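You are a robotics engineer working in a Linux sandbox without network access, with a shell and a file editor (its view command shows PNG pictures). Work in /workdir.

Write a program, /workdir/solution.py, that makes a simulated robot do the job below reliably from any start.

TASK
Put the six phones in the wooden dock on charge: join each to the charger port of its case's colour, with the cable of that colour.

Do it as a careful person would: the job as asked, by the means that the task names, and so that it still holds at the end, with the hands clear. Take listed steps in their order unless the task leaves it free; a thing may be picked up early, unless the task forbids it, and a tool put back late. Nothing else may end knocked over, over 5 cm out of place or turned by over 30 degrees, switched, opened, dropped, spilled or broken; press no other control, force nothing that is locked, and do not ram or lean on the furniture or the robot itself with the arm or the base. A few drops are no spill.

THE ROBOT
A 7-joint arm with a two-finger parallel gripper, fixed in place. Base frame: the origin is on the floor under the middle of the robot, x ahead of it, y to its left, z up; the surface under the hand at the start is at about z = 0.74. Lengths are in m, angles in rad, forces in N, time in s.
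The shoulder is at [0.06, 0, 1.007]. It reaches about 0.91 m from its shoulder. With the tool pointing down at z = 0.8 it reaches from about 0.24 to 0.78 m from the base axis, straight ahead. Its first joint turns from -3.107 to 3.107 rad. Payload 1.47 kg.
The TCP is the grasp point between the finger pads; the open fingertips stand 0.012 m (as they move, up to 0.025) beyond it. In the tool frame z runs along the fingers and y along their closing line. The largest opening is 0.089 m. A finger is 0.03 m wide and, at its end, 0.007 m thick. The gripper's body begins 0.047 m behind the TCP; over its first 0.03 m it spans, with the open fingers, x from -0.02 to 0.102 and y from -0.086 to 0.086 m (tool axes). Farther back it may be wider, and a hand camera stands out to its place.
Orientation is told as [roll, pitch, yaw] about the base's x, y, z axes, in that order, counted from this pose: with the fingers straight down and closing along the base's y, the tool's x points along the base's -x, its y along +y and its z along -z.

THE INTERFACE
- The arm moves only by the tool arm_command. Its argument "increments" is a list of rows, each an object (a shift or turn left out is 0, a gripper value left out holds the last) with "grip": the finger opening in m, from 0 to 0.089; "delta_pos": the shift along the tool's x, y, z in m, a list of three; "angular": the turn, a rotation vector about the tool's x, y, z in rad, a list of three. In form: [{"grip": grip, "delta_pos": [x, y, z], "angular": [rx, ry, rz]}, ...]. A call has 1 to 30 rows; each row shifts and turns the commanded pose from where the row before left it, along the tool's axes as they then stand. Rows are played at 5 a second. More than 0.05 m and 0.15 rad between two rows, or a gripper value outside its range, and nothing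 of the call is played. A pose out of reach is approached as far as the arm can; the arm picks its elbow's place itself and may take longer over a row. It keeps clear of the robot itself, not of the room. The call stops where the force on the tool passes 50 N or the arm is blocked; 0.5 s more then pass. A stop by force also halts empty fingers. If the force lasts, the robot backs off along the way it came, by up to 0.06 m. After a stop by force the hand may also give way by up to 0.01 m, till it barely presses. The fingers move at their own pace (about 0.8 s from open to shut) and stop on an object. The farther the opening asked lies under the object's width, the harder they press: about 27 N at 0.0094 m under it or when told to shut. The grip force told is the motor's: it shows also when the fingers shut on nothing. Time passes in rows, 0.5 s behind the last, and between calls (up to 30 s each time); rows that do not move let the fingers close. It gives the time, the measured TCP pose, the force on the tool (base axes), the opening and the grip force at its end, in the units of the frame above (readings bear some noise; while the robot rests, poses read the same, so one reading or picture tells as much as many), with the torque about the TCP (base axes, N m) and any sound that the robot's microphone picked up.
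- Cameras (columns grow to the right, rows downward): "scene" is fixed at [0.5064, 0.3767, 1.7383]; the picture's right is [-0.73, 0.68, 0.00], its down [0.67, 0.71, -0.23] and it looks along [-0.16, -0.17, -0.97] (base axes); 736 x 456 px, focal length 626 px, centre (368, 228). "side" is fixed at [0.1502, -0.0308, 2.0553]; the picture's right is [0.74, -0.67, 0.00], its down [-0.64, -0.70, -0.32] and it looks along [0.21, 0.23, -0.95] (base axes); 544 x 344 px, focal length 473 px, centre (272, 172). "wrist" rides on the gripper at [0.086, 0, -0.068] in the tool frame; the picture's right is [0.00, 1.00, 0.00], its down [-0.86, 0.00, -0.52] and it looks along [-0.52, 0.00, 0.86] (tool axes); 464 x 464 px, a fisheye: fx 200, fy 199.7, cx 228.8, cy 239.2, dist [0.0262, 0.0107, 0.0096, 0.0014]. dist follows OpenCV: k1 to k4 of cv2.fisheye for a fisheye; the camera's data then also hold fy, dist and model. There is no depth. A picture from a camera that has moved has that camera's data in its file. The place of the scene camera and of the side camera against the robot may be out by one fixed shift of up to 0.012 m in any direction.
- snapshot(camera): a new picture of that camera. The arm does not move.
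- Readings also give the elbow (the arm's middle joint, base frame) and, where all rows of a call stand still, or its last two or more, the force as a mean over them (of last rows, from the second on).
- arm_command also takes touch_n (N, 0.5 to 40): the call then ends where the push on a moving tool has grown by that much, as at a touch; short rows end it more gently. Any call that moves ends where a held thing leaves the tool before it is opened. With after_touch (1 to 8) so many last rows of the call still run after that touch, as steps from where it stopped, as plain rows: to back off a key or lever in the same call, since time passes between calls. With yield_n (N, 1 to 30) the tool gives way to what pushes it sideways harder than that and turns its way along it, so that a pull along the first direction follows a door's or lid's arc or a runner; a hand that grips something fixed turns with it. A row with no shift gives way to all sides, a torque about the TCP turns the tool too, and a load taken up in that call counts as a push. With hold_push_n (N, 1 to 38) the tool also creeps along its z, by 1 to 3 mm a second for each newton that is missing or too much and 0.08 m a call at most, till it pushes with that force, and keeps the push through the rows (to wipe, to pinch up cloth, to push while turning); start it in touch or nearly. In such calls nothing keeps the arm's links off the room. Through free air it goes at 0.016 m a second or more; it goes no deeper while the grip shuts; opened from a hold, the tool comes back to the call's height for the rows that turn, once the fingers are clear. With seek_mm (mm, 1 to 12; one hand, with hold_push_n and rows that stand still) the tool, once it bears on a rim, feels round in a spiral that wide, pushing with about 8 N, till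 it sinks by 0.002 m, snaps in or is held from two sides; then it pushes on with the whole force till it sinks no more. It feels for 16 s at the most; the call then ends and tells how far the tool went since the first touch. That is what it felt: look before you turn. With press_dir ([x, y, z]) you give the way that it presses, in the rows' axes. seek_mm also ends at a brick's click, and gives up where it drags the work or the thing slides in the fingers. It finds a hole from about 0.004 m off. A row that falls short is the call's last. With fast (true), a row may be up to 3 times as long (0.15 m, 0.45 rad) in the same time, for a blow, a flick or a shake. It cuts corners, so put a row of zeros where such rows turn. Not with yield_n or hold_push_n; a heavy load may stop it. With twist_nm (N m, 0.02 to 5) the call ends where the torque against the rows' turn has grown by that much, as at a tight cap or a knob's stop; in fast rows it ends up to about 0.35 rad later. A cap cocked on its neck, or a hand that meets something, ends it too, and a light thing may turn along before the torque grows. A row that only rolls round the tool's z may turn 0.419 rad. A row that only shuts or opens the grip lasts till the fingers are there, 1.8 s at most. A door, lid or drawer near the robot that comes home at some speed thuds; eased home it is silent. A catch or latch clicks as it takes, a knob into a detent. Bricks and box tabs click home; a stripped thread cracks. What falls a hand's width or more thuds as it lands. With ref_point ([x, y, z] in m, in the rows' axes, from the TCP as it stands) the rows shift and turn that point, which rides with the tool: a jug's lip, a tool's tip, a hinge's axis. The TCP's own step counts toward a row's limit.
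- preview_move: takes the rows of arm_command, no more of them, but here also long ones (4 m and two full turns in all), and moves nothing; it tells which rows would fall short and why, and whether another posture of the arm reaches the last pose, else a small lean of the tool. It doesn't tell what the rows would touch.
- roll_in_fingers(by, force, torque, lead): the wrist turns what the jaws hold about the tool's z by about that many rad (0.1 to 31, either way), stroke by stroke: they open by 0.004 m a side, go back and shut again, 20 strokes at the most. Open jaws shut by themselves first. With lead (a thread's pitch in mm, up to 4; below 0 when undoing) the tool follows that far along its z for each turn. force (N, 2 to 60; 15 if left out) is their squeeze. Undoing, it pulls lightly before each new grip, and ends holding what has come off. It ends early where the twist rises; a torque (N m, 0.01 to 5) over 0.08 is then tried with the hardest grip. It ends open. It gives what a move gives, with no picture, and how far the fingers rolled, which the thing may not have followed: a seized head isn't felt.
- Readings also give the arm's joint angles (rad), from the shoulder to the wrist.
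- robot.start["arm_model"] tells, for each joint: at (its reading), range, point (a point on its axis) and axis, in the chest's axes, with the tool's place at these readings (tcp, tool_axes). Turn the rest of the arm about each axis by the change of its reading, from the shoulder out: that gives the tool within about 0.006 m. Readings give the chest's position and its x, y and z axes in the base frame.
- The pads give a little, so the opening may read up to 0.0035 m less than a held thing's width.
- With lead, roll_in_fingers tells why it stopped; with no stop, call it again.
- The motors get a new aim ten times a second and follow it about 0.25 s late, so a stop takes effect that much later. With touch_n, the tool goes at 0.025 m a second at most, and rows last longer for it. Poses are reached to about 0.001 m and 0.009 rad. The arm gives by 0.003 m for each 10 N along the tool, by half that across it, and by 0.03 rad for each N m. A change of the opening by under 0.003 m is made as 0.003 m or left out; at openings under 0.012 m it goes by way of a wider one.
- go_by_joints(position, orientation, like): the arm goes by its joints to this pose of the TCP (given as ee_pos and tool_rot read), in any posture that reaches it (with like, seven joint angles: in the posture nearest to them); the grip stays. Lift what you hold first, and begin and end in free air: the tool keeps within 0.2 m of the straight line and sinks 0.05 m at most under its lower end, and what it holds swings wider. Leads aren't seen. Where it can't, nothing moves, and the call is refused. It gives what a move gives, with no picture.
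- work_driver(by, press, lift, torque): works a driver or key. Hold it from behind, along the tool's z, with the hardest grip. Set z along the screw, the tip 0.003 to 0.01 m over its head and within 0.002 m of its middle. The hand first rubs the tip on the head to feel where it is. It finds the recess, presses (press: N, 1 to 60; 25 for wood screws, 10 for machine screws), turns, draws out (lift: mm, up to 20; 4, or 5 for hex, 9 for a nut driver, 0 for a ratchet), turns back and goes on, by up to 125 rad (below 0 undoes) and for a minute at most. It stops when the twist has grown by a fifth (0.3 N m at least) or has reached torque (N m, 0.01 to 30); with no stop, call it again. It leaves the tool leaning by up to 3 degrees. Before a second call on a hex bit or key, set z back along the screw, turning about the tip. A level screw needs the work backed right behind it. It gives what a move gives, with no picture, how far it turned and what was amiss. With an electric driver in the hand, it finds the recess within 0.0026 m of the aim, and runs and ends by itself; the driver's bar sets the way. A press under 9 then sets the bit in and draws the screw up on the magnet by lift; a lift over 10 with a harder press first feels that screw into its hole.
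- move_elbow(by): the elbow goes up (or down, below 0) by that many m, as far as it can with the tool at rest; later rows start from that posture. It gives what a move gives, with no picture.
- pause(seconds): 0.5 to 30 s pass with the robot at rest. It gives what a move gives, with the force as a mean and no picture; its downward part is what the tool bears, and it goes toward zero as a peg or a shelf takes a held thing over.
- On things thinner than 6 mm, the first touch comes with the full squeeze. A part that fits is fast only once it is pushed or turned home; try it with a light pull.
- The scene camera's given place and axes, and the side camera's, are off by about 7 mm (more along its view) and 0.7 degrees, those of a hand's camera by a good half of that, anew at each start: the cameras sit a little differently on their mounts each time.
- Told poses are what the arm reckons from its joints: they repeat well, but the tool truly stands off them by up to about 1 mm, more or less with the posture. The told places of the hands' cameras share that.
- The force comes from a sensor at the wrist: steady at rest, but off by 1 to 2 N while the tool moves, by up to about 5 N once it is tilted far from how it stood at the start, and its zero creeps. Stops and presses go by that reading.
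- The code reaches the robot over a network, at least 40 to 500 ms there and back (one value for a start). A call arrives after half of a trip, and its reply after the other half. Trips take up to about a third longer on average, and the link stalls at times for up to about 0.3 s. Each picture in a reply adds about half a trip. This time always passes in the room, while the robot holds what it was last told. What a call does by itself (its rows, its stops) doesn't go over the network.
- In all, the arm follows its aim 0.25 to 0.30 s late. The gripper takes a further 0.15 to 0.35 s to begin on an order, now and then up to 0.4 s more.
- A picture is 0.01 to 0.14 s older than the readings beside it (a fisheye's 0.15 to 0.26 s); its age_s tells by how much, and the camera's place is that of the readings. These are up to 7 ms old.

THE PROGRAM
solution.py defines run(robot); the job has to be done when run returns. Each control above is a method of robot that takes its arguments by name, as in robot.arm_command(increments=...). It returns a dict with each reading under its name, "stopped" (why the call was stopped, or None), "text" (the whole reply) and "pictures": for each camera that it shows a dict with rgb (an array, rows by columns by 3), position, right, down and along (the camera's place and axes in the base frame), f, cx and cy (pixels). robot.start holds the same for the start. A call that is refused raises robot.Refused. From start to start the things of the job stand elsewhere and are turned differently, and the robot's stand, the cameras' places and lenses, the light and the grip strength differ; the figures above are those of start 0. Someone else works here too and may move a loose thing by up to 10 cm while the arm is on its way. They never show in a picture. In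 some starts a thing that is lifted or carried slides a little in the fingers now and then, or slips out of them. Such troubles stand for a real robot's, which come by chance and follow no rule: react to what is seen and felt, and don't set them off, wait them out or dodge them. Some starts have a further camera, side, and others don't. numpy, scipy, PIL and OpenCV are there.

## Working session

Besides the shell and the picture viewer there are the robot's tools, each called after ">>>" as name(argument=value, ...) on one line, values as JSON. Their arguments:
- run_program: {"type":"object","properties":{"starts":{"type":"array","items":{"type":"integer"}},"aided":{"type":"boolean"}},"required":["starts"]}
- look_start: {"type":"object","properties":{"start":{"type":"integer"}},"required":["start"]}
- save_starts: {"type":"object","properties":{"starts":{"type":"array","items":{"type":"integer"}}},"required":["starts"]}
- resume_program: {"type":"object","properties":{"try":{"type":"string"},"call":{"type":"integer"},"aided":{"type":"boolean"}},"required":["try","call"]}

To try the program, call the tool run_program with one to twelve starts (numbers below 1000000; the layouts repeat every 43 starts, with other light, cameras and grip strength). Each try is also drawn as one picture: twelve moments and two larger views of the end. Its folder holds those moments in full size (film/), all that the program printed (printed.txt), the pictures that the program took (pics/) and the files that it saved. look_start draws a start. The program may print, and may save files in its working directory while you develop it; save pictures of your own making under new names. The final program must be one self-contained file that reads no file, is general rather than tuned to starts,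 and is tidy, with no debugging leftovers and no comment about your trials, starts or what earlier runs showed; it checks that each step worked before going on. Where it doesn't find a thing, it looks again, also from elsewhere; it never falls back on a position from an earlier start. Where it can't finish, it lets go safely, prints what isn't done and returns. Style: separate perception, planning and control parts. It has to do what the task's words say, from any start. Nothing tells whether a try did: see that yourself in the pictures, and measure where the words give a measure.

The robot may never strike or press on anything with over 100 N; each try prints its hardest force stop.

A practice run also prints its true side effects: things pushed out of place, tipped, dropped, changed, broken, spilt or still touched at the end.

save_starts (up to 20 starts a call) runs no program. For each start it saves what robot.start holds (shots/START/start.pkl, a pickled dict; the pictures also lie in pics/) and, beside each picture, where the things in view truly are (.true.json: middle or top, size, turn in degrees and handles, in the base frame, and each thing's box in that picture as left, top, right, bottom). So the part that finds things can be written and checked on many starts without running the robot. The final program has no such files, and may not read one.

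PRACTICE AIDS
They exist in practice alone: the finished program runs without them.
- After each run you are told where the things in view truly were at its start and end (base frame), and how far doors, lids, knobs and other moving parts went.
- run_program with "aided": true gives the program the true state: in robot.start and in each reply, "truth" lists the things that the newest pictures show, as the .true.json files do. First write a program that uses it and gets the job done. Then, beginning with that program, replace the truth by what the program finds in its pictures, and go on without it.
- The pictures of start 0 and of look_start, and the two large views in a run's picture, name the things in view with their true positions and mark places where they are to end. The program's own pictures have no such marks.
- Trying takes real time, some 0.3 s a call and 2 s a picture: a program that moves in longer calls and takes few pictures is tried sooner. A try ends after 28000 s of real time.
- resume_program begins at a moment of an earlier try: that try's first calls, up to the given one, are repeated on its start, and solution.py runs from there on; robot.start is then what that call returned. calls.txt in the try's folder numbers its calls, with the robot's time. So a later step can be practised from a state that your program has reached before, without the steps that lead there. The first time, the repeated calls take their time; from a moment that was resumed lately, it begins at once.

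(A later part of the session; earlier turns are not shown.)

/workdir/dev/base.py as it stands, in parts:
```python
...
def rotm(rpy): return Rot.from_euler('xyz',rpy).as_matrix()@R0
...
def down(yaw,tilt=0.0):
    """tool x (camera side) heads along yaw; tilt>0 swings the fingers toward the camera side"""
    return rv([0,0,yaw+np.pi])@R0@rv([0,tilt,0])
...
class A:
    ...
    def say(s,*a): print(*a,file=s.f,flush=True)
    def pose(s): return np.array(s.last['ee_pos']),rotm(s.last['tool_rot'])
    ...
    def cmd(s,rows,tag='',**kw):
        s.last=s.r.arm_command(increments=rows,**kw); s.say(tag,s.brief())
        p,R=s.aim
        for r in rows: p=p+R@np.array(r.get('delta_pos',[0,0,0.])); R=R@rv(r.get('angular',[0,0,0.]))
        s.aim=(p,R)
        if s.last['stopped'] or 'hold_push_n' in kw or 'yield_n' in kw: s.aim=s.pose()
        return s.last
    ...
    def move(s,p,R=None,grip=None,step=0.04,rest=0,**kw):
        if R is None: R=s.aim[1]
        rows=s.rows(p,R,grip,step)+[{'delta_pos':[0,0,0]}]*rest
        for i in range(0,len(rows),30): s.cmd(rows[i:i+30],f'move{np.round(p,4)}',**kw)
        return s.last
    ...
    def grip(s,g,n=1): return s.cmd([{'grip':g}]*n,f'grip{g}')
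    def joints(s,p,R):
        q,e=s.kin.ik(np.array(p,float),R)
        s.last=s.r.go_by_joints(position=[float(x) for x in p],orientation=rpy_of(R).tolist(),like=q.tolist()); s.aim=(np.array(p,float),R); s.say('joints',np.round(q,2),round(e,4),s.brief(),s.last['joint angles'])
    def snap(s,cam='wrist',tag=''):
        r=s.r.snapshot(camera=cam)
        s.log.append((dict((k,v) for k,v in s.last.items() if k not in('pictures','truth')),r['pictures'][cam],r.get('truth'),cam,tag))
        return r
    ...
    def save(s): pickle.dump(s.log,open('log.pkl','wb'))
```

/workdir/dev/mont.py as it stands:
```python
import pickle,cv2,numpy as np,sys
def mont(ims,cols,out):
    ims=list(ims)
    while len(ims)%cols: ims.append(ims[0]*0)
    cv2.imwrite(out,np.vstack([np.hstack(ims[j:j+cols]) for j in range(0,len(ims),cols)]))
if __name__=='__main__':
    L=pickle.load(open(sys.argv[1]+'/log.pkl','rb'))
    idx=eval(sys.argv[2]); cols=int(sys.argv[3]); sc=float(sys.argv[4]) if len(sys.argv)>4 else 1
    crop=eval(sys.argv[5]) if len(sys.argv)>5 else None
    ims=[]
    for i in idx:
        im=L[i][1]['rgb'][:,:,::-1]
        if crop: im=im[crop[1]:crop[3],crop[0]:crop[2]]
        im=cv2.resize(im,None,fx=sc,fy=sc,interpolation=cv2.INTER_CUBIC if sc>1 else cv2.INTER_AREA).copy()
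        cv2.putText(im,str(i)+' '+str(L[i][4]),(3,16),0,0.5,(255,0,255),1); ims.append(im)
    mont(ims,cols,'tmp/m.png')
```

View /workdir/tmp/m.png

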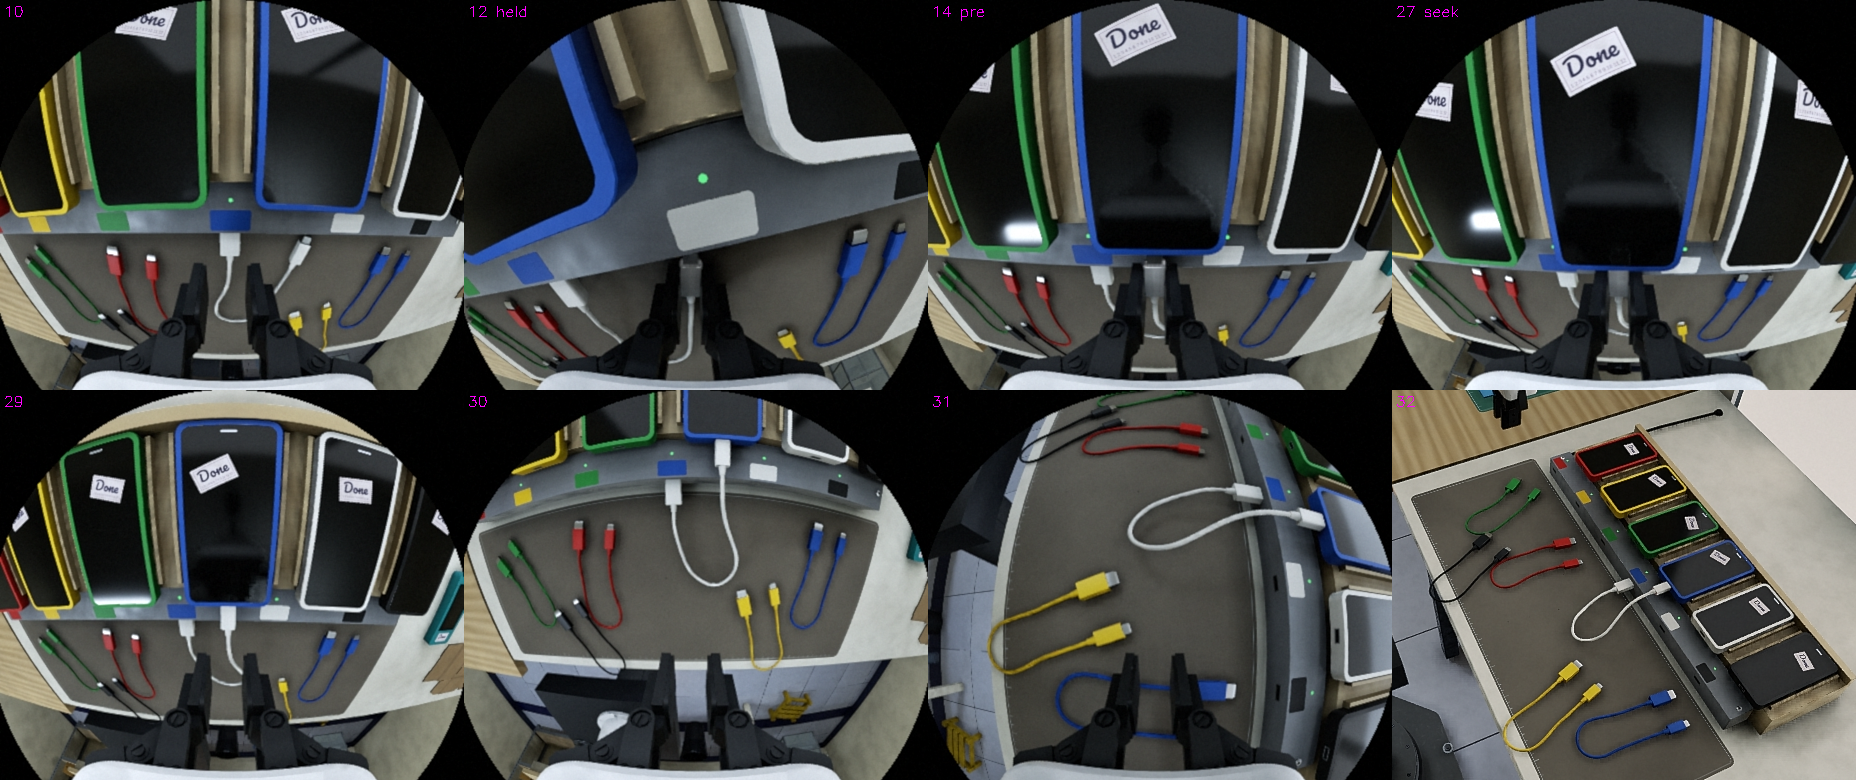

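```bash
cd /workdir; mkdir -p src; cat > src/a_head.py <<'E'
"""Put six docked phones on charge, each with the cable and the charger port of its colour.

Perception: the wrist camera finds the charger, is calibrated on it, and maps the cables.
Planning:   chooses the next cable, and a free place for every plug that is laid down.
Control:    picks plugs up, pushes them home, and checks each step.
"""
import itertools
from dataclasses import dataclass, field

import cv2
import numpy as np
from scipy.optimize import least_squares, linear_sum_assignment
from scipy.sparse import coo_matrix
from scipy.sparse.csgraph import dijkstra
from scipy.spatial.transform import Rotation

# ======================================================================================
# The kit and the hand (metres). The dock frame has its origin on the table under the
# charger's leftmost port: x runs into the charger, y to the left, z up.
# ======================================================================================

COLOURS = ("red", "yellow", "green", "blue", "white", "black")
TABLE_Z = 0.74
BAYS = 6
BAY_PITCH = 0.090
CHARGER_PORT = np.array([0.0, 0.0, 0.0220])
PHONE_PORT = np.array([0.030, -0.045, 0.0567])
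LABEL = np.array([0.010, 0.0, 0.0356])
LAMP = np.array([0.0255, 0.0, 0.0360])

FINGER_HALF_WIDTH = 0.015
FINGER_THICKNESS = 0.007
FINGER_REACH = 0.025


@dataclass(frozen=True)
class PlugShape:
    """A plug's own frame lies in the middle of its body, with x toward the metal tip."""
    name: str
    length: float
    width: float
    height: float
    tip_length: float
    tip_width: float
    tip_height: float


WIDE = PlugShape("wide", 0.027, 0.016, 0.009, 0.0095, 0.012, 0.0045)
NARROW = PlugShape("narrow", 0.024, 0.0125, 0.008, 0.007, 0.0083, 0.0026)


# ======================================================================================
# Geometry
# ======================================================================================

def turn(vector):
    return Rotation.from_rotvec(vector).as_matrix()


def turn_vector(matrix):
    return Rotation.from_matrix(matrix).as_rotvec()


def about_z(angle):
    return turn([0.0, 0.0, angle])


def wrap(angle):
    return (angle + np.pi) % (2 * np.pi) - np.pi


def unit(angle):
    return np.array([np.cos(angle), np.sin(angle)])


@dataclass
class Pose:
    p: np.ndarray
    R: np.ndarray

    def __matmul__(self, other):
        return Pose(self.p + self.R @ other.p, self.R @ other.R)

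    def inverse(self):
        return Pose(-self.R.T @ self.p, self.R.T)

    def apply(self, points):
        return np.asarray(points, float) @ self.R.T + self.p

    def shifted(self, shift):
        return Pose(self.p + np.asarray(shift, float), self.R)

    @property
    def heading(self):
        return float(np.arctan2(self.R[1, 0], self.R[0, 0]))


def level_pose(x, y, z, heading):
    return Pose(np.array([x, y, z], float), about_z(heading))


def hand_pose(x, y, z, heading=0.0, tilt=0.0):
    """Fingers down, the camera ahead along the heading; tilt swings the fingers that way."""
    return Pose(np.array([x, y, z], float), about_z(heading) @ np.diag([1.0, -1, -1]) @ turn([0, tilt, 0]))


def box_corners(low, high):
    return np.array(list(itertools.product(*zip(low, high))), float)


def in_bay(point, bay):
    return point - [0.0, bay * BAY_PITCH, 0.0]

E
cat > src/b_view.py <<'E'

# ======================================================================================
# Perception: pictures
# ======================================================================================

class View:
    """A wrist picture, with the camera's pose corrected for how it sits on its mount."""

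    def __init__(self, picture, gap, hand, mount=np.zeros(6)):
        self.picture, self.gap, self.hand = picture, gap, hand
        self.rgb = picture["rgb"].astype(np.float32)
        axes = np.array([picture["right"], picture["down"], picture["along"]]).T
        self.told = Pose(np.array(picture["position"], float), Rotation.from_matrix(axes).as_matrix())
        self.set_mount(mount)
        self.clear = self._clear_pixels()

    def set_mount(self, mount):
        self.camera = self.told @ Pose(mount[:3], turn(mount[3:]))

    def project(self, points):
        pic = self.picture
        local = (np.asarray(points, float) - self.camera.p) @ self.camera.R
        radius = np.maximum(np.hypot(local[..., 0], local[..., 1]), 1e-9)
        angle = np.arctan2(radius, local[..., 2])
        scale = angle * (1 + angle ** 2 * np.polyval(np.asarray(pic["dist"])[::-1], angle ** 2)) / radius
        return np.stack([pic["cx"] + pic["f"] * scale * local[..., 0],
                         pic["cy"] + pic["fy"] * scale * local[..., 1]], axis=-1)

    def _clear_pixels(self):
        """The pixels inside the lens circle that the hand does not cover."""
        rows, cols = self.rgb.shape[:2]
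        mask = np.zeros((rows, cols), np.uint8)
        cv2.circle(mask, (cols // 2, rows // 2), min(rows, cols) // 2 - 6, 1, -1)
        half = self.gap / 2
        reach = FINGER_REACH - 0.013 * (self.gap / 0.089) ** 3
        parts = [((-0.016, half - 0.0005, -0.05), (0.016, half + 0.011, reach + 0.001)),
                 ((-0.017, half, -0.05), (0.017, half + 0.022, reach - 0.028)),
                 ((-0.02, half, -0.07), (0.02, half + 0.05, reach - 0.05))]
        for (low, high), side in itertools.product(parts, (1, -1)):
            pixels = self.project(self.hand.apply(box_corners(low, high) * [1, side, 1]))
            cv2.fillConvexPoly(mask, cv2.convexHull(np.round(pixels).astype(np.int32)), 0)
        mask[int(self.project(self.hand.apply([0.0, 0.0, -0.036]))[1]):] = 0
        return mask

    def sample(self, points, image=None):
        """The picture's values at a 2-D array of points, and which of them are in view."""
        return self.sample_pixels(self.project(points), image)

    def sample_pixels(self, pixels, image=None):
        pixels = pixels.astype(np.float32)
        values = cv2.remap(self.rgb if image is None else image, pixels, None, cv2.INTER_CUBIC)
        return values, cv2.remap(self.clear, pixels, None, cv2.INTER_NEAREST) > 0


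def plane_grid(centre, right, down, width, height, step):
    across = (np.arange(int(round(width / step)) | 1) - int(round(width / step)) // 2) * step
    along = (np.arange(int(round(height / step)) | 1) - int(round(height / step)) // 2) * step
    return centre + across[None, :, None] * np.asarray(right) + along[:, None, None] * np.asarray(down)


def disc(diameter):
    size = int(round(diameter)) | 1
    return cv2.getStructuringElement(cv2.MORPH_ELLIPSE, (size, size))


def log_colour(rgb):
    return np.log(np.maximum(rgb, 0) + 12.0)

E
cat > src/c_dock.py <<'E'

# ======================================================================================
# Perception: the charger, the phones and the camera's mount
# ======================================================================================

def label_candidates(view):
    """Middles and long-side directions of strongly coloured patches of a label's size."""
    step = 0.002
    grid = plane_grid(np.array([*view.camera.p[:2], TABLE_Z + LABEL[2]]), [1, 0, 0], [0, 1, 0], 1.1, 1.1, step)
    rgb, seen = view.sample(grid)
    logs = log_colour(rgb)
    found = []
    for threshold in (0.45, 0.7):
        mask = ((logs.max(axis=2) - logs.min(axis=2) > threshold) & seen).astype(np.uint8)
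        mask = cv2.morphologyEx(mask, cv2.MORPH_OPEN, disc(5))
        for contour in cv2.findContours(mask, cv2.RETR_LIST, cv2.CHAIN_APPROX_SIMPLE)[0]:
            (col, row), size, _ = cv2.minAreaRect(contour)
            if 0.018 < max(size) * step < 0.038 and 0.008 < min(size) * step < 0.024:
                found.append(grid[0, 0, :2] + np.array([col, row]) * step)
    return found


def label_row_score(view, dock):
    """High where six distinct patches alternate with plain, even grey."""
    middles = np.array([in_bay(LABEL, bay) for bay in range(BAYS)])
    spots = np.array([[0.0, y, 0.0] for y in (-0.005, 0.0, 0.005)])
    labels, labels_seen = view.sample(dock.apply(middles[:, None] + spots))
    spots = np.array([[x, y, 0.0] for x in (0.0, 0.006) for y in (-0.025, -0.045, -0.065)])
    gaps, gaps_seen = view.sample(dock.apply(middles[:-1, None] + spots))
    if not labels_seen.all() or gaps_seen.mean() < 0.7:
        return 0.0
    gaps = log_colour(gaps[gaps_seen])
    grey = np.median(gaps, axis=0)
    contrast = np.linalg.norm(np.median(log_colour(labels), axis=1) - grey, axis=1)
    unevenness = np.linalg.norm(gaps - grey, axis=1).mean() + 0.5 * np.ptp(grey)
    return float(np.minimum(contrast, 0.6).mean() / 0.6 - unevenness * 0.5)


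def find_dock(view):
    """The rough dock frame from one picture of the whole charger, or None."""
    best, best_score = None, 0.62
    for first, second in itertools.combinations(label_candidates(view), 2):
        span = second - first
        bays = round(np.linalg.norm(span) / BAY_PITCH)
        if not 2 <= bays < BAYS or abs(np.linalg.norm(span) / (bays * BAY_PITCH) - 1) > 0.05:
            continue
        heading = np.arctan2(span[1], span[0]) + np.pi / 2
        if unit(heading) @ first < 0:
            heading += np.pi
        for bay in np.arange(bays / 2, BAYS - bays / 2 - 0.5):
            dock = level_pose(*(first + second) / 2, TABLE_Z, heading)
            dock = dock.shifted(-dock.R @ (in_bay(LABEL, bay) * [1, 1, 0]))
            score = label_row_score(view, dock)
            if score > best_score:
                best, best_score = dock, score
    return best


def locate_mark(view, centre, right, down, size, search, strength):
    """The pixel of a small patch near centre on a known plane; strength rates the picture's pixels."""
    step, rim = 0.00025, 0.003
    grid = plane_grid(centre, right, down, size[0] + rim + 2 * search, size[1] + rim + 2 * search, step)
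    rgb, seen = view.sample(grid)
    if not seen.all():
        return None
    values = strength(rgb)
    inner, outer = (cv2.blur(values, tuple(int((side + extra) / step) | 1 for side in size)) for extra in (0, rim))
    reach = int(search / step)
    middle_row, middle_col = np.array(values.shape) // 2
    score = cv2.GaussianBlur(inner - outer, (0, 0), 1.5)[
        middle_row - reach:middle_row + reach + 1, middle_col - reach:middle_col + reach + 1]
    row, col = np.unravel_index(score.argmax(), score.shape)
    if min(row, col) == 0 or max(row, col) == 2 * reach or score[row, col] < 3.0:
        return None
    shift = [index - reach + 0.5 * (line[0] - line[2]) / (line[0] - 2 * line[1] + line[2] - 1e-9)
             for index, line in ((col, score[row, col - 1:col + 2]), (row, score[row - 1:row + 2, col]))]
    return view.project(centre + step * (shift[0] * right + shift[1] * down))


def locate_lamp(view, dock, bay, search):
    centre = dock.apply(in_bay(LAMP, bay))
    ray = centre - view.camera.p
    if np.linalg.norm(ray) > 0.27 or hidden_by_phones(dock, view.camera.p, in_bay(LAMP, bay)):
        return None
    return locate_mark(view, centre, dock.R[:, 0], dock.R[:, 1], (0.003, 0.003), search,
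                       lambda rgb: 2 * rgb[..., 1] - rgb[..., 0] * 0.5 - rgb[..., 2] * 0.5)


def hidden_by_phones(dock, eye, point):
    eye = dock.inverse().apply(eye)
    return point[0] + (eye[0] - point[0]) * (PHONE_PORT[2] + 0.007 - point[2]) / (eye[2] - point[2]) > PHONE_PORT[0] - 0.002


def locate_port(view, dock, point, shape, search):
    centre = dock.apply(point)
    ray = centre - view.camera.p
    if np.linalg.norm(ray) > 0.24 or ray @ dock.R[:, 0] < 0.4 * np.linalg.norm(ray):
        return None
    return locate_mark(view, centre, dock.R[:, 1], dock.R[:, 2], (shape.tip_width + 0.0006, shape.tip_height + 0.0006),
                       search, lambda rgb: -60 * np.log(np.maximum(rgb.max(axis=2), 0) + 20))


def calibrate(views, dock):
    """Fit the camera's mount and the dock frame to the charger's lamps and ports in many views.

    Returns the mount, the dock frame, and whether enough of the marks agree with them.
    """
    def unpack(x):
        for view in views:
            view.set_mount(x[:6])
        return level_pose(*x[6:])

    def misfit(x, marks):
        frame = unpack(x)
        errors = [view.project(frame.apply(point)) - pixel for view, point, pixel in marks]
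        return np.concatenate(errors + [x[:3] / 0.02, x[3:6] / 0.04])

    x = np.r_[np.zeros(6), dock.p, dock.heading]
    marks, errors = [], np.zeros(0)
    for search, scale in ((0.012, 2.0), (0.006, 1.0), (0.003, 0.3)):
        dock, marks = unpack(x), []
        for view, bay in itertools.product(views, range(BAYS)):
            port = in_bay(CHARGER_PORT, bay)
            marks += [(view, point, pixel) for point, pixel in (
                (in_bay(LAMP, bay), locate_lamp(view, dock, bay, search)),
                (port, locate_port(view, dock, port, WIDE, min(search, 0.008)))) if pixel is not None]
        if len(marks) < 15:
            return x[:6], dock, False
        fit = least_squares(misfit, x, args=(marks,), loss="cauchy", f_scale=scale, x_scale=0.001)
        x, errors = fit.x, np.linalg.norm(fit.fun[:-6].reshape(-1, 2), axis=1)
    calibrate.errors = errors  # DEV
    agreeing = {round(point[1], 3) for (_, point, _), error in zip(marks, errors) if error < 1.0}
    return x[:6], unpack(x), len(agreeing) == BAYS and np.median(errors) < 0.8

E
cat > dev/build.sh <<'E'
#!/bin/bash
# usage: build.sh [extra dev files]
cd /workdir; cat src/[a-z]_*.py > dev/lib.py; cat dev/lib.py "$@" > solution.py
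E
chmod +x dev/build.sh
cat > dev/t7.py <<'E'

exec(open('/workdir/dev/base.py').read()) if False else None
def run(robot):
    a=A(robot)
    def hp():
        p,R=a.pose(); return Pose(p,R)
    def look(tag,mount=np.zeros(6)):
        r=a.snap(tag=tag); return View(r['pictures']['wrist'],a.last['finger_gap'],hp(),mount)
    def go(P,g=None,rest=2,**k): a.move(P.p,P.R,g,rest=rest,**k)
    try:
        P=hand_pose(0.06+0.40*np.cos(0.4),0.40*np.sin(0.4),1.03,0.4); a.joints(P.p,P.R); a.cmd([{'delta_pos':[0,0,0]}])
        dock=find_dock(look('find'))
        a.say('dock',dock and (dock.p,dock.heading))
        V=[]
        for x,y,z,h,t in [(-0.07,-0.06,0.085,1.9,0),(-0.07,-0.24,0.085,1.9,0),(-0.07,-0.42,0.085,1.9,0),(-0.07,-0.36,0.085,0,0.45),(-0.07,-0.09,0.085,0,0.45),(-0.07,-0.05,0.085,-1.9,0),(-0.07,-0.23,0.085,-1.9,0),(-0.07,-0.41,0.085,-1.9,0)]:
            go(dock@hand_pose(x,y,z,h,t),0.03); a.say(a.last['joint angles']); V.append(look('cal'))
        for y in (-0.52,-0.36,-0.2,-0.04):
            go(dock@hand_pose(-0.17,y,0.15),0.089); a.say(a.last['joint angles']); V.append(look('survey'))
        mount,dock,ok=calibrate(V,dock); a.say('cal',mount,dock.p,dock.heading,ok,np.median(calibrate.errors),len(calibrate.errors))
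        a.log.append(('cal',mount,dock.p,dock.heading))
        T={t['name']:t for t in a.log[0][2]}
        for name in ('black wide','black narrow','white wide','white narrow','red wide','green narrow'):
            t=T[name+' plug']; h=np.radians(t['yaw']+90); F=level_pose(*t['centre'][:2],0.74,h)
            go(F@hand_pose(-0.085,0,0.06),0.024); look('top '+name)
            go(F@hand_pose(-0.005,0,0.05),0.024); look('over '+name)
            if 'wide' in name and name!='red wide': 
                r=a.snap(tag='x'); t=[t for t in r['truth'] if t['name']==name+' plug'][0]; a.log.pop()
                F=level_pose(*t['centre'][:2],0.74,np.radians(t['yaw']+90))
                go(F@hand_pose(-0.005,0,0.026),step=0.008); look('at '+name); a.grip(0.0); look('held '+name)
                go(F@hand_pose(-0.005,0,0.06),step=0.01); look('lift '+name); go(F@hand_pose(-0.005,0,0.12),step=0.01); look('lift2 '+name)
                go(F@hand_pose(-0.005,0,0.027),step=0.01); look('down '+name); a.grip(0.024); go(F@hand_pose(-0.005,0,0.06),rest=0)
    finally: a.save()
E
dev/build.sh dev/base.py dev/t7.py; cd dev; python3 - <<'E'
from lib import *
import pickle
from base import rotm
L=pickle.load(open('../runs/006_start1/log.pkl','rb'))
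V=[View(l[1],l[0]['finger_gap'],Pose(np.array(l[0]['ee_pos']),rotm(l[0]['tool_rot']))) for l in L]
d=find_dock(V[0]); print(d.p,d.heading,label_row_score(V[0],d))
L=pickle.load(open('../runs/009_start1/log.pkl','rb'))
V=[View(l[1],l[0]['finger_gap'],Pose(np.array(l[0]['ee_pos']),rotm(l[0]['tool_rot']))) for l in L[1:18:2]]
m,d,ok=calibrate(V,d); print(m,d.p,d.heading,ok,np.median(calibrate.errors),len(calibrate.errors))
from mont import mont
V=[View(l[1],l[0]['finger_gap'],Pose(np.array(l[0]['ee_pos']),rotm(l[0]['tool_rot'])),m) for l in (L[1],L[25],L[27],L[35])]
mont([(v.rgb*(0.6+0.4*v.clear[...,None])+[0,0,60]*(1-v.clear[...,None])).clip(0,255)[:,:,::-1].astype('uint8') for v in V],4,'../tmp/m.png')
E
```

```text
[0.5297 0.0303 0.74  ] 0.0 0.9112076759338379
[ 1.87222515e-03 -1.62611754e-05  7.00523367e-06 -2.92831712e-03
 -2.53208492e-03 -5.93327965e-03] [0.52874113 0.03065134 0.73936277] 0.00018162599668314662 False 0.1492554520698352 39
```

View /workdir/tmp/m.png

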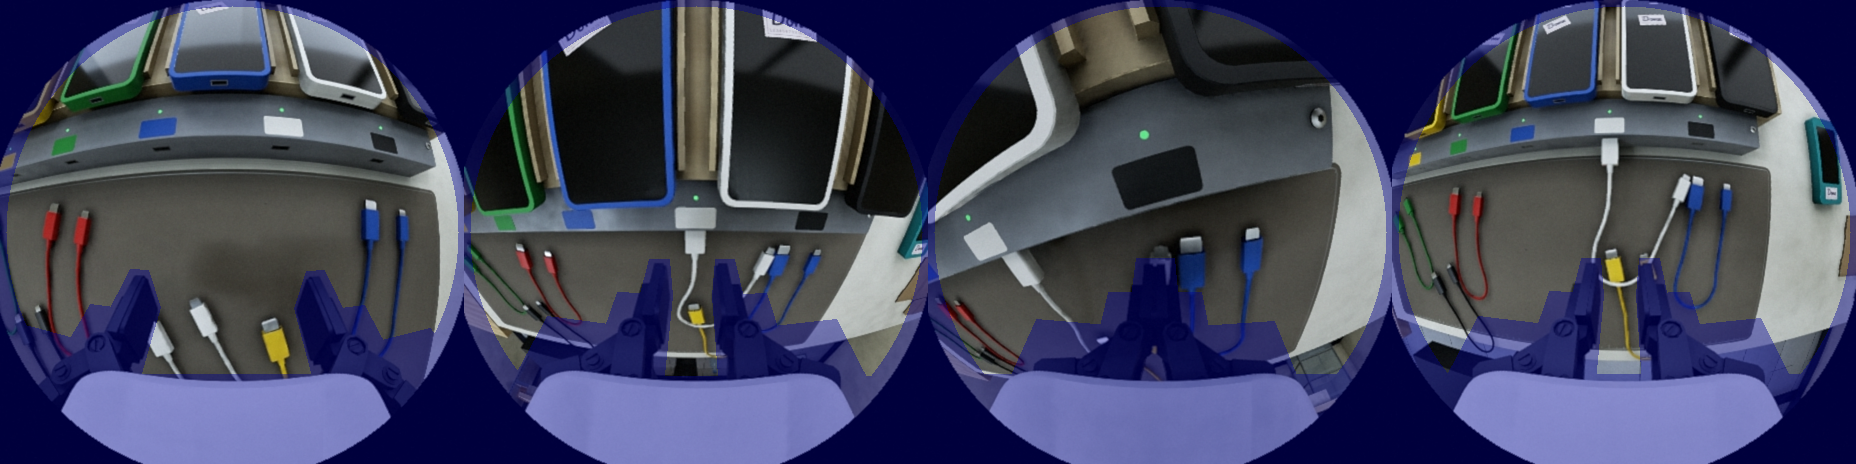

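```bash
cd /workdir; ls; ls src dev runs; wc -l src/* dev/*.py; cat src/a_head.py
```

```text
dev
pics
runs
shots
solution.py
src
start0
tmp
dev:
ba1.py
ba2.py
base.py
build.sh
geo.py
lib.py
mont.py
t2.py
t3.py
t4.py
t5.py
t6.py
t7.py
v1.py

runs:
002_start1
005_start1
006_start1
007_start1
008_start1
009_start1
010_start1

src:
a_head.py
b_view.py
c_dock.py
  113 src/a_head.py
   68 src/b_view.py
  134 src/c_dock.py
   25 dev/ba1.py
   43 dev/ba2.py
   83 dev/base.py
   37 dev/geo.py
  315 dev/lib.py
   16 dev/mont.py
   29 dev/t2.py
   21 dev/t3.py
   15 dev/t4.py
   28 dev/t5.py
   30 dev/t6.py
   32 dev/t7.py
   28 dev/v1.py
 1017 total
"""Put six docked phones on charge, each with the cable and the charger port of its colour.

Perception: the wrist camera finds the charger, is calibrated on it, and maps the cables.
Planning:   chooses the next cable, and a free place for every plug that is laid down.
Control:    picks plugs up, pushes them home, and checks each step.
"""
import itertools
from dataclasses import dataclass, field

import cv2
import numpy as np
from scipy.optimize import least_squares, linear_sum_assignment
from scipy.sparse import coo_matrix
from scipy.sparse.csgraph import dijkstra
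from scipy.spatial.transform import Rotation

# ======================================================================================
# The kit and the hand (metres). The dock frame has its origin on the table under the
# charger's leftmost port: x runs into the charger, y to the left, z up.
# ======================================================================================

COLOURS = ("red", "yellow", "green", "blue", "white", "black")
TABLE_Z = 0.74
BAYS = 6
BAY_PITCH = 0.090
CHARGER_PORT = np.array([0.0, 0.0, 0.0220])
PHONE_PORT = np.array([0.030, -0.045, 0.0567])
LABEL = np.array([0.010, 0.0, 0.0356])
LAMP = np.array([0.0255, 0.0, 0.0360])

FINGER_HALF_WIDTH = 0.015
FINGER_THICKNESS = 0.007
FINGER_REACH = 0.025


@dataclass(frozen=True)
class PlugShape:
    """A plug's own frame lies in the middle of its body, with x toward the metal tip."""
    name: str
    length: float
    width: float
    height: float
    tip_length: float
    tip_width: float
    tip_height: float


WIDE = PlugShape("wide", 0.027, 0.016, 0.009, 0.0095, 0.012, 0.0045)
NARROW = PlugShape("narrow", 0.024, 0.0125, 0.008, 0.007, 0.0083, 0.0026)


# ======================================================================================
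# Geometry
# ======================================================================================

def turn(vector):
    return Rotation.from_rotvec(vector).as_matrix()


def turn_vector(matrix):
    return Rotation.from_matrix(matrix).as_rotvec()


def about_z(angle):
    return turn([0.0, 0.0, angle])


def wrap(angle):
    return (angle + np.pi) % (2 * np.pi) - np.pi


def unit(angle):
    return np.array([np.cos(angle), np.sin(angle)])


@dataclass
class Pose:
    p: np.ndarray
    R: np.ndarray

    def __matmul__(self, other):
        return Pose(self.p + self.R @ other.p, self.R @ other.R)

    def inverse(self):
        return Pose(-self.R.T @ self.p, self.R.T)

    def apply(self, points):
        return np.asarray(points, float) @ self.R.T + self.p

    def shifted(self, shift):
        return Pose(self.p + np.asarray(shift, float), self.R)

    @property
    def heading(self):
        return float(np.arctan2(self.R[1, 0], self.R[0, 0]))


def level_pose(x, y, z, heading):
    return Pose(np.array([x, y, z], float), about_z(heading))


def hand_pose(x, y, z, heading=0.0, tilt=0.0):
    """Fingers down, the camera ahead along the heading; tilt swings the fingers that way."""
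    return Pose(np.array([x, y, z], float), about_z(heading) @ np.diag([1.0, -1, -1]) @ turn([0, tilt, 0]))


def box_corners(low, high):
    return np.array(list(itertools.product(*zip(low, high))), float)


def in_bay(point, bay):
    return point - [0.0, bay * BAY_PITCH, 0.0]
```

```bash
cd /workdir; cat src/b_view.py src/c_dock.py; cat dev/build.sh
```

```text
# ======================================================================================
# Perception: pictures
# ======================================================================================

class View:
    """A wrist picture, with the camera's pose corrected for how it sits on its mount."""

    def __init__(self, picture, gap, hand, mount=np.zeros(6)):
        self.picture, self.gap, self.hand = picture, gap, hand
        self.rgb = picture["rgb"].astype(np.float32)
        axes = np.array([picture["right"], picture["down"], picture["along"]]).T
        self.told = Pose(np.array(picture["position"], float), Rotation.from_matrix(axes).as_matrix())
        self.set_mount(mount)
        self.clear = self._clear_pixels()

    def set_mount(self, mount):
        self.camera = self.told @ Pose(mount[:3], turn(mount[3:]))

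    def project(self, points):
        pic = self.picture
        local = (np.asarray(points, float) - self.camera.p) @ self.camera.R
        radius = np.maximum(np.hypot(local[..., 0], local[..., 1]), 1e-9)
        angle = np.arctan2(radius, local[..., 2])
        scale = angle * (1 + angle ** 2 * np.polyval(np.asarray(pic["dist"])[::-1], angle ** 2)) / radius
        return np.stack([pic["cx"] + pic["f"] * scale * local[..., 0],
                         pic["cy"] + pic["fy"] * scale * local[..., 1]], axis=-1)

    def _clear_pixels(self):
        """The pixels inside the lens circle that the hand does not cover."""
        rows, cols = self.rgb.shape[:2]
        mask = np.zeros((rows, cols), np.uint8)
        cv2.circle(mask, (cols // 2, rows // 2), min(rows, cols) // 2 - 6, 1, -1)
        half = self.gap / 2
        reach = FINGER_REACH - 0.013 * (self.gap / 0.089) ** 3
        parts = [((-0.016, half - 0.0005, -0.05), (0.016, half + 0.011, reach + 0.001)),
                 ((-0.017, half, -0.05), (0.017, half + 0.022, reach - 0.028)),
                 ((-0.02, half, -0.07), (0.02, half + 0.05, reach - 0.05))]
        for (low, high), side in itertools.product(parts, (1, -1)):
            pixels = self.project(self.hand.apply(box_corners(low, high) * [1, side, 1]))
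            cv2.fillConvexPoly(mask, cv2.convexHull(np.round(pixels).astype(np.int32)), 0)
        mask[int(self.project(self.hand.apply([0.0, 0.0, -0.036]))[1]):] = 0
        return mask

    def sample(self, points, image=None):
        """The picture's values at a 2-D array of points, and which of them are in view."""
        return self.sample_pixels(self.project(points), image)

    def sample_pixels(self, pixels, image=None):
        pixels = pixels.astype(np.float32)
        values = cv2.remap(self.rgb if image is None else image, pixels, None, cv2.INTER_CUBIC)
        return values, cv2.remap(self.clear, pixels, None, cv2.INTER_NEAREST) > 0


def plane_grid(centre, right, down, width, height, step):
    across = (np.arange(int(round(width / step)) | 1) - int(round(width / step)) // 2) * step
    along = (np.arange(int(round(height / step)) | 1) - int(round(height / step)) // 2) * step
    return centre + across[None, :, None] * np.asarray(right) + along[:, None, None] * np.asarray(down)


def disc(diameter):
    size = int(round(diameter)) | 1
    return cv2.getStructuringElement(cv2.MORPH_ELLIPSE, (size, size))


def log_colour(rgb):
    return np.log(np.maximum(rgb, 0) + 12.0)


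# ======================================================================================
# Perception: the charger, the phones and the camera's mount
# ======================================================================================

def label_candidates(view):
    """Middles and long-side directions of strongly coloured patches of a label's size."""
    step = 0.002
    grid = plane_grid(np.array([*view.camera.p[:2], TABLE_Z + LABEL[2]]), [1, 0, 0], [0, 1, 0], 1.1, 1.1, step)
    rgb, seen = view.sample(grid)
    logs = log_colour(rgb)
    found = []
    for threshold in (0.45, 0.7):
        mask = ((logs.max(axis=2) - logs.min(axis=2) > threshold) & seen).astype(np.uint8)
        mask = cv2.morphologyEx(mask, cv2.MORPH_OPEN, disc(5))
        for contour in cv2.findContours(mask, cv2.RETR_LIST, cv2.CHAIN_APPROX_SIMPLE)[0]:
            (col, row), size, _ = cv2.minAreaRect(contour)
            if 0.018 < max(size) * step < 0.038 and 0.008 < min(size) * step < 0.024:
                found.append(grid[0, 0, :2] + np.array([col, row]) * step)
    return found


def label_row_score(view, dock):
    """High where six distinct patches alternate with plain, even grey."""
    middles = np.array([in_bay(LABEL, bay) for bay in range(BAYS)])
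    spots = np.array([[0.0, y, 0.0] for y in (-0.005, 0.0, 0.005)])
    labels, labels_seen = view.sample(dock.apply(middles[:, None] + spots))
    spots = np.array([[x, y, 0.0] for x in (0.0, 0.006) for y in (-0.025, -0.045, -0.065)])
    gaps, gaps_seen = view.sample(dock.apply(middles[:-1, None] + spots))
    if not labels_seen.all() or gaps_seen.mean() < 0.7:
        return 0.0
    gaps = log_colour(gaps[gaps_seen])
    grey = np.median(gaps, axis=0)
    contrast = np.linalg.norm(np.median(log_colour(labels), axis=1) - grey, axis=1)
    unevenness = np.linalg.norm(gaps - grey, axis=1).mean() + 0.5 * np.ptp(grey)
    return float(np.minimum(contrast, 0.6).mean() / 0.6 - unevenness * 0.5)


def find_dock(view):
    """The rough dock frame from one picture of the whole charger, or None."""
    best, best_score = None, 0.62
    for first, second in itertools.combinations(label_candidates(view), 2):
        span = second - first
        bays = round(np.linalg.norm(span) / BAY_PITCH)
        if not 2 <= bays < BAYS or abs(np.linalg.norm(span) / (bays * BAY_PITCH) - 1) > 0.05:
            continue
        heading = np.arctan2(span[1], span[0]) + np.pi / 2
        if unit(heading) @ first < 0:
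            heading += np.pi
        for bay in np.arange(bays / 2, BAYS - bays / 2 - 0.5):
            dock = level_pose(*(first + second) / 2, TABLE_Z, heading)
            dock = dock.shifted(-dock.R @ (in_bay(LABEL, bay) * [1, 1, 0]))
            score = label_row_score(view, dock)
            if score > best_score:
                best, best_score = dock, score
    return best


def locate_mark(view, centre, right, down, size, search, strength):
    """The pixel of a small patch near centre on a known plane; strength rates the picture's pixels."""
    step, rim = 0.00025, 0.003
    grid = plane_grid(centre, right, down, size[0] + rim + 2 * search, size[1] + rim + 2 * search, step)
    rgb, seen = view.sample(grid)
    if not seen.all():
        return None
    values = strength(rgb)
    inner, outer = (cv2.blur(values, tuple(int((side + extra) / step) | 1 for side in size)) for extra in (0, rim))
    reach = int(search / step)
    middle_row, middle_col = np.array(values.shape) // 2
    score = cv2.GaussianBlur(inner - outer, (0, 0), 1.5)[
        middle_row - reach:middle_row + reach + 1, middle_col - reach:middle_col + reach + 1]
    row, col = np.unravel_index(score.argmax(), score.shape)
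    if min(row, col) == 0 or max(row, col) == 2 * reach or score[row, col] < 3.0:
        return None
    shift = [index - reach + 0.5 * (line[0] - line[2]) / (line[0] - 2 * line[1] + line[2] - 1e-9)
             for index, line in ((col, score[row, col - 1:col + 2]), (row, score[row - 1:row + 2, col]))]
    return view.project(centre + step * (shift[0] * right + shift[1] * down))


def locate_lamp(view, dock, bay, search):
    centre = dock.apply(in_bay(LAMP, bay))
    ray = centre - view.camera.p
    if np.linalg.norm(ray) > 0.27 or hidden_by_phones(dock, view.camera.p, in_bay(LAMP, bay)):
        return None
    return locate_mark(view, centre, dock.R[:, 0], dock.R[:, 1], (0.003, 0.003), search,
                       lambda rgb: 2 * rgb[..., 1] - rgb[..., 0] * 0.5 - rgb[..., 2] * 0.5)


def hidden_by_phones(dock, eye, point):
    eye = dock.inverse().apply(eye)
    return point[0] + (eye[0] - point[0]) * (PHONE_PORT[2] + 0.007 - point[2]) / (eye[2] - point[2]) > PHONE_PORT[0] - 0.002


def locate_port(view, dock, point, shape, search):
    centre = dock.apply(point)
    ray = centre - view.camera.p
    if np.linalg.norm(ray) > 0.24 or ray @ dock.R[:, 0] < 0.4 * np.linalg.norm(ray):
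        return None
    return locate_mark(view, centre, dock.R[:, 1], dock.R[:, 2], (shape.tip_width + 0.0006, shape.tip_height + 0.0006),
                       search, lambda rgb: -60 * np.log(np.maximum(rgb.max(axis=2), 0) + 20))


def calibrate(views, dock):
    """Fit the camera's mount and the dock frame to the charger's lamps and ports in many views.

    Returns the mount, the dock frame, and whether enough of the marks agree with them.
    """
    def unpack(x):
        for view in views:
            view.set_mount(x[:6])
        return level_pose(*x[6:])

    def misfit(x, marks):
        frame = unpack(x)
        errors = [view.project(frame.apply(point)) - pixel for view, point, pixel in marks]
        return np.concatenate(errors + [x[:3] / 0.02, x[3:6] / 0.04])

    x = np.r_[np.zeros(6), dock.p, dock.heading]
    marks, errors = [], np.zeros(0)
    for search, scale in ((0.012, 2.0), (0.006, 1.0), (0.003, 0.3)):
        dock, marks = unpack(x), []
        for view, bay in itertools.product(views, range(BAYS)):
            port = in_bay(CHARGER_PORT, bay)
            marks += [(view, point, pixel) for point, pixel in (
                (in_bay(LAMP, bay), locate_lamp(view, dock, bay, search)),
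                (port, locate_port(view, dock, port, WIDE, min(search, 0.008)))) if pixel is not None]
        if len(marks) < 15:
            return x[:6], dock, False
        fit = least_squares(misfit, x, args=(marks,), loss="cauchy", f_scale=scale, x_scale=0.001)
        x, errors = fit.x, np.linalg.norm(fit.fun[:-6].reshape(-1, 2), axis=1)
    calibrate.errors = errors  # DEV
    agreeing = {round(point[1], 3) for (_, point, _), error in zip(marks, errors) if error < 1.0}
    return x[:6], unpack(x), len(agreeing) == BAYS and np.median(errors) < 0.8

#!/bin/bash
# usage: build.sh [extra dev files]
cd /workdir; cat src/[a-z]_*.py > dev/lib.py; cat dev/lib.py "$@" > solution.py
```

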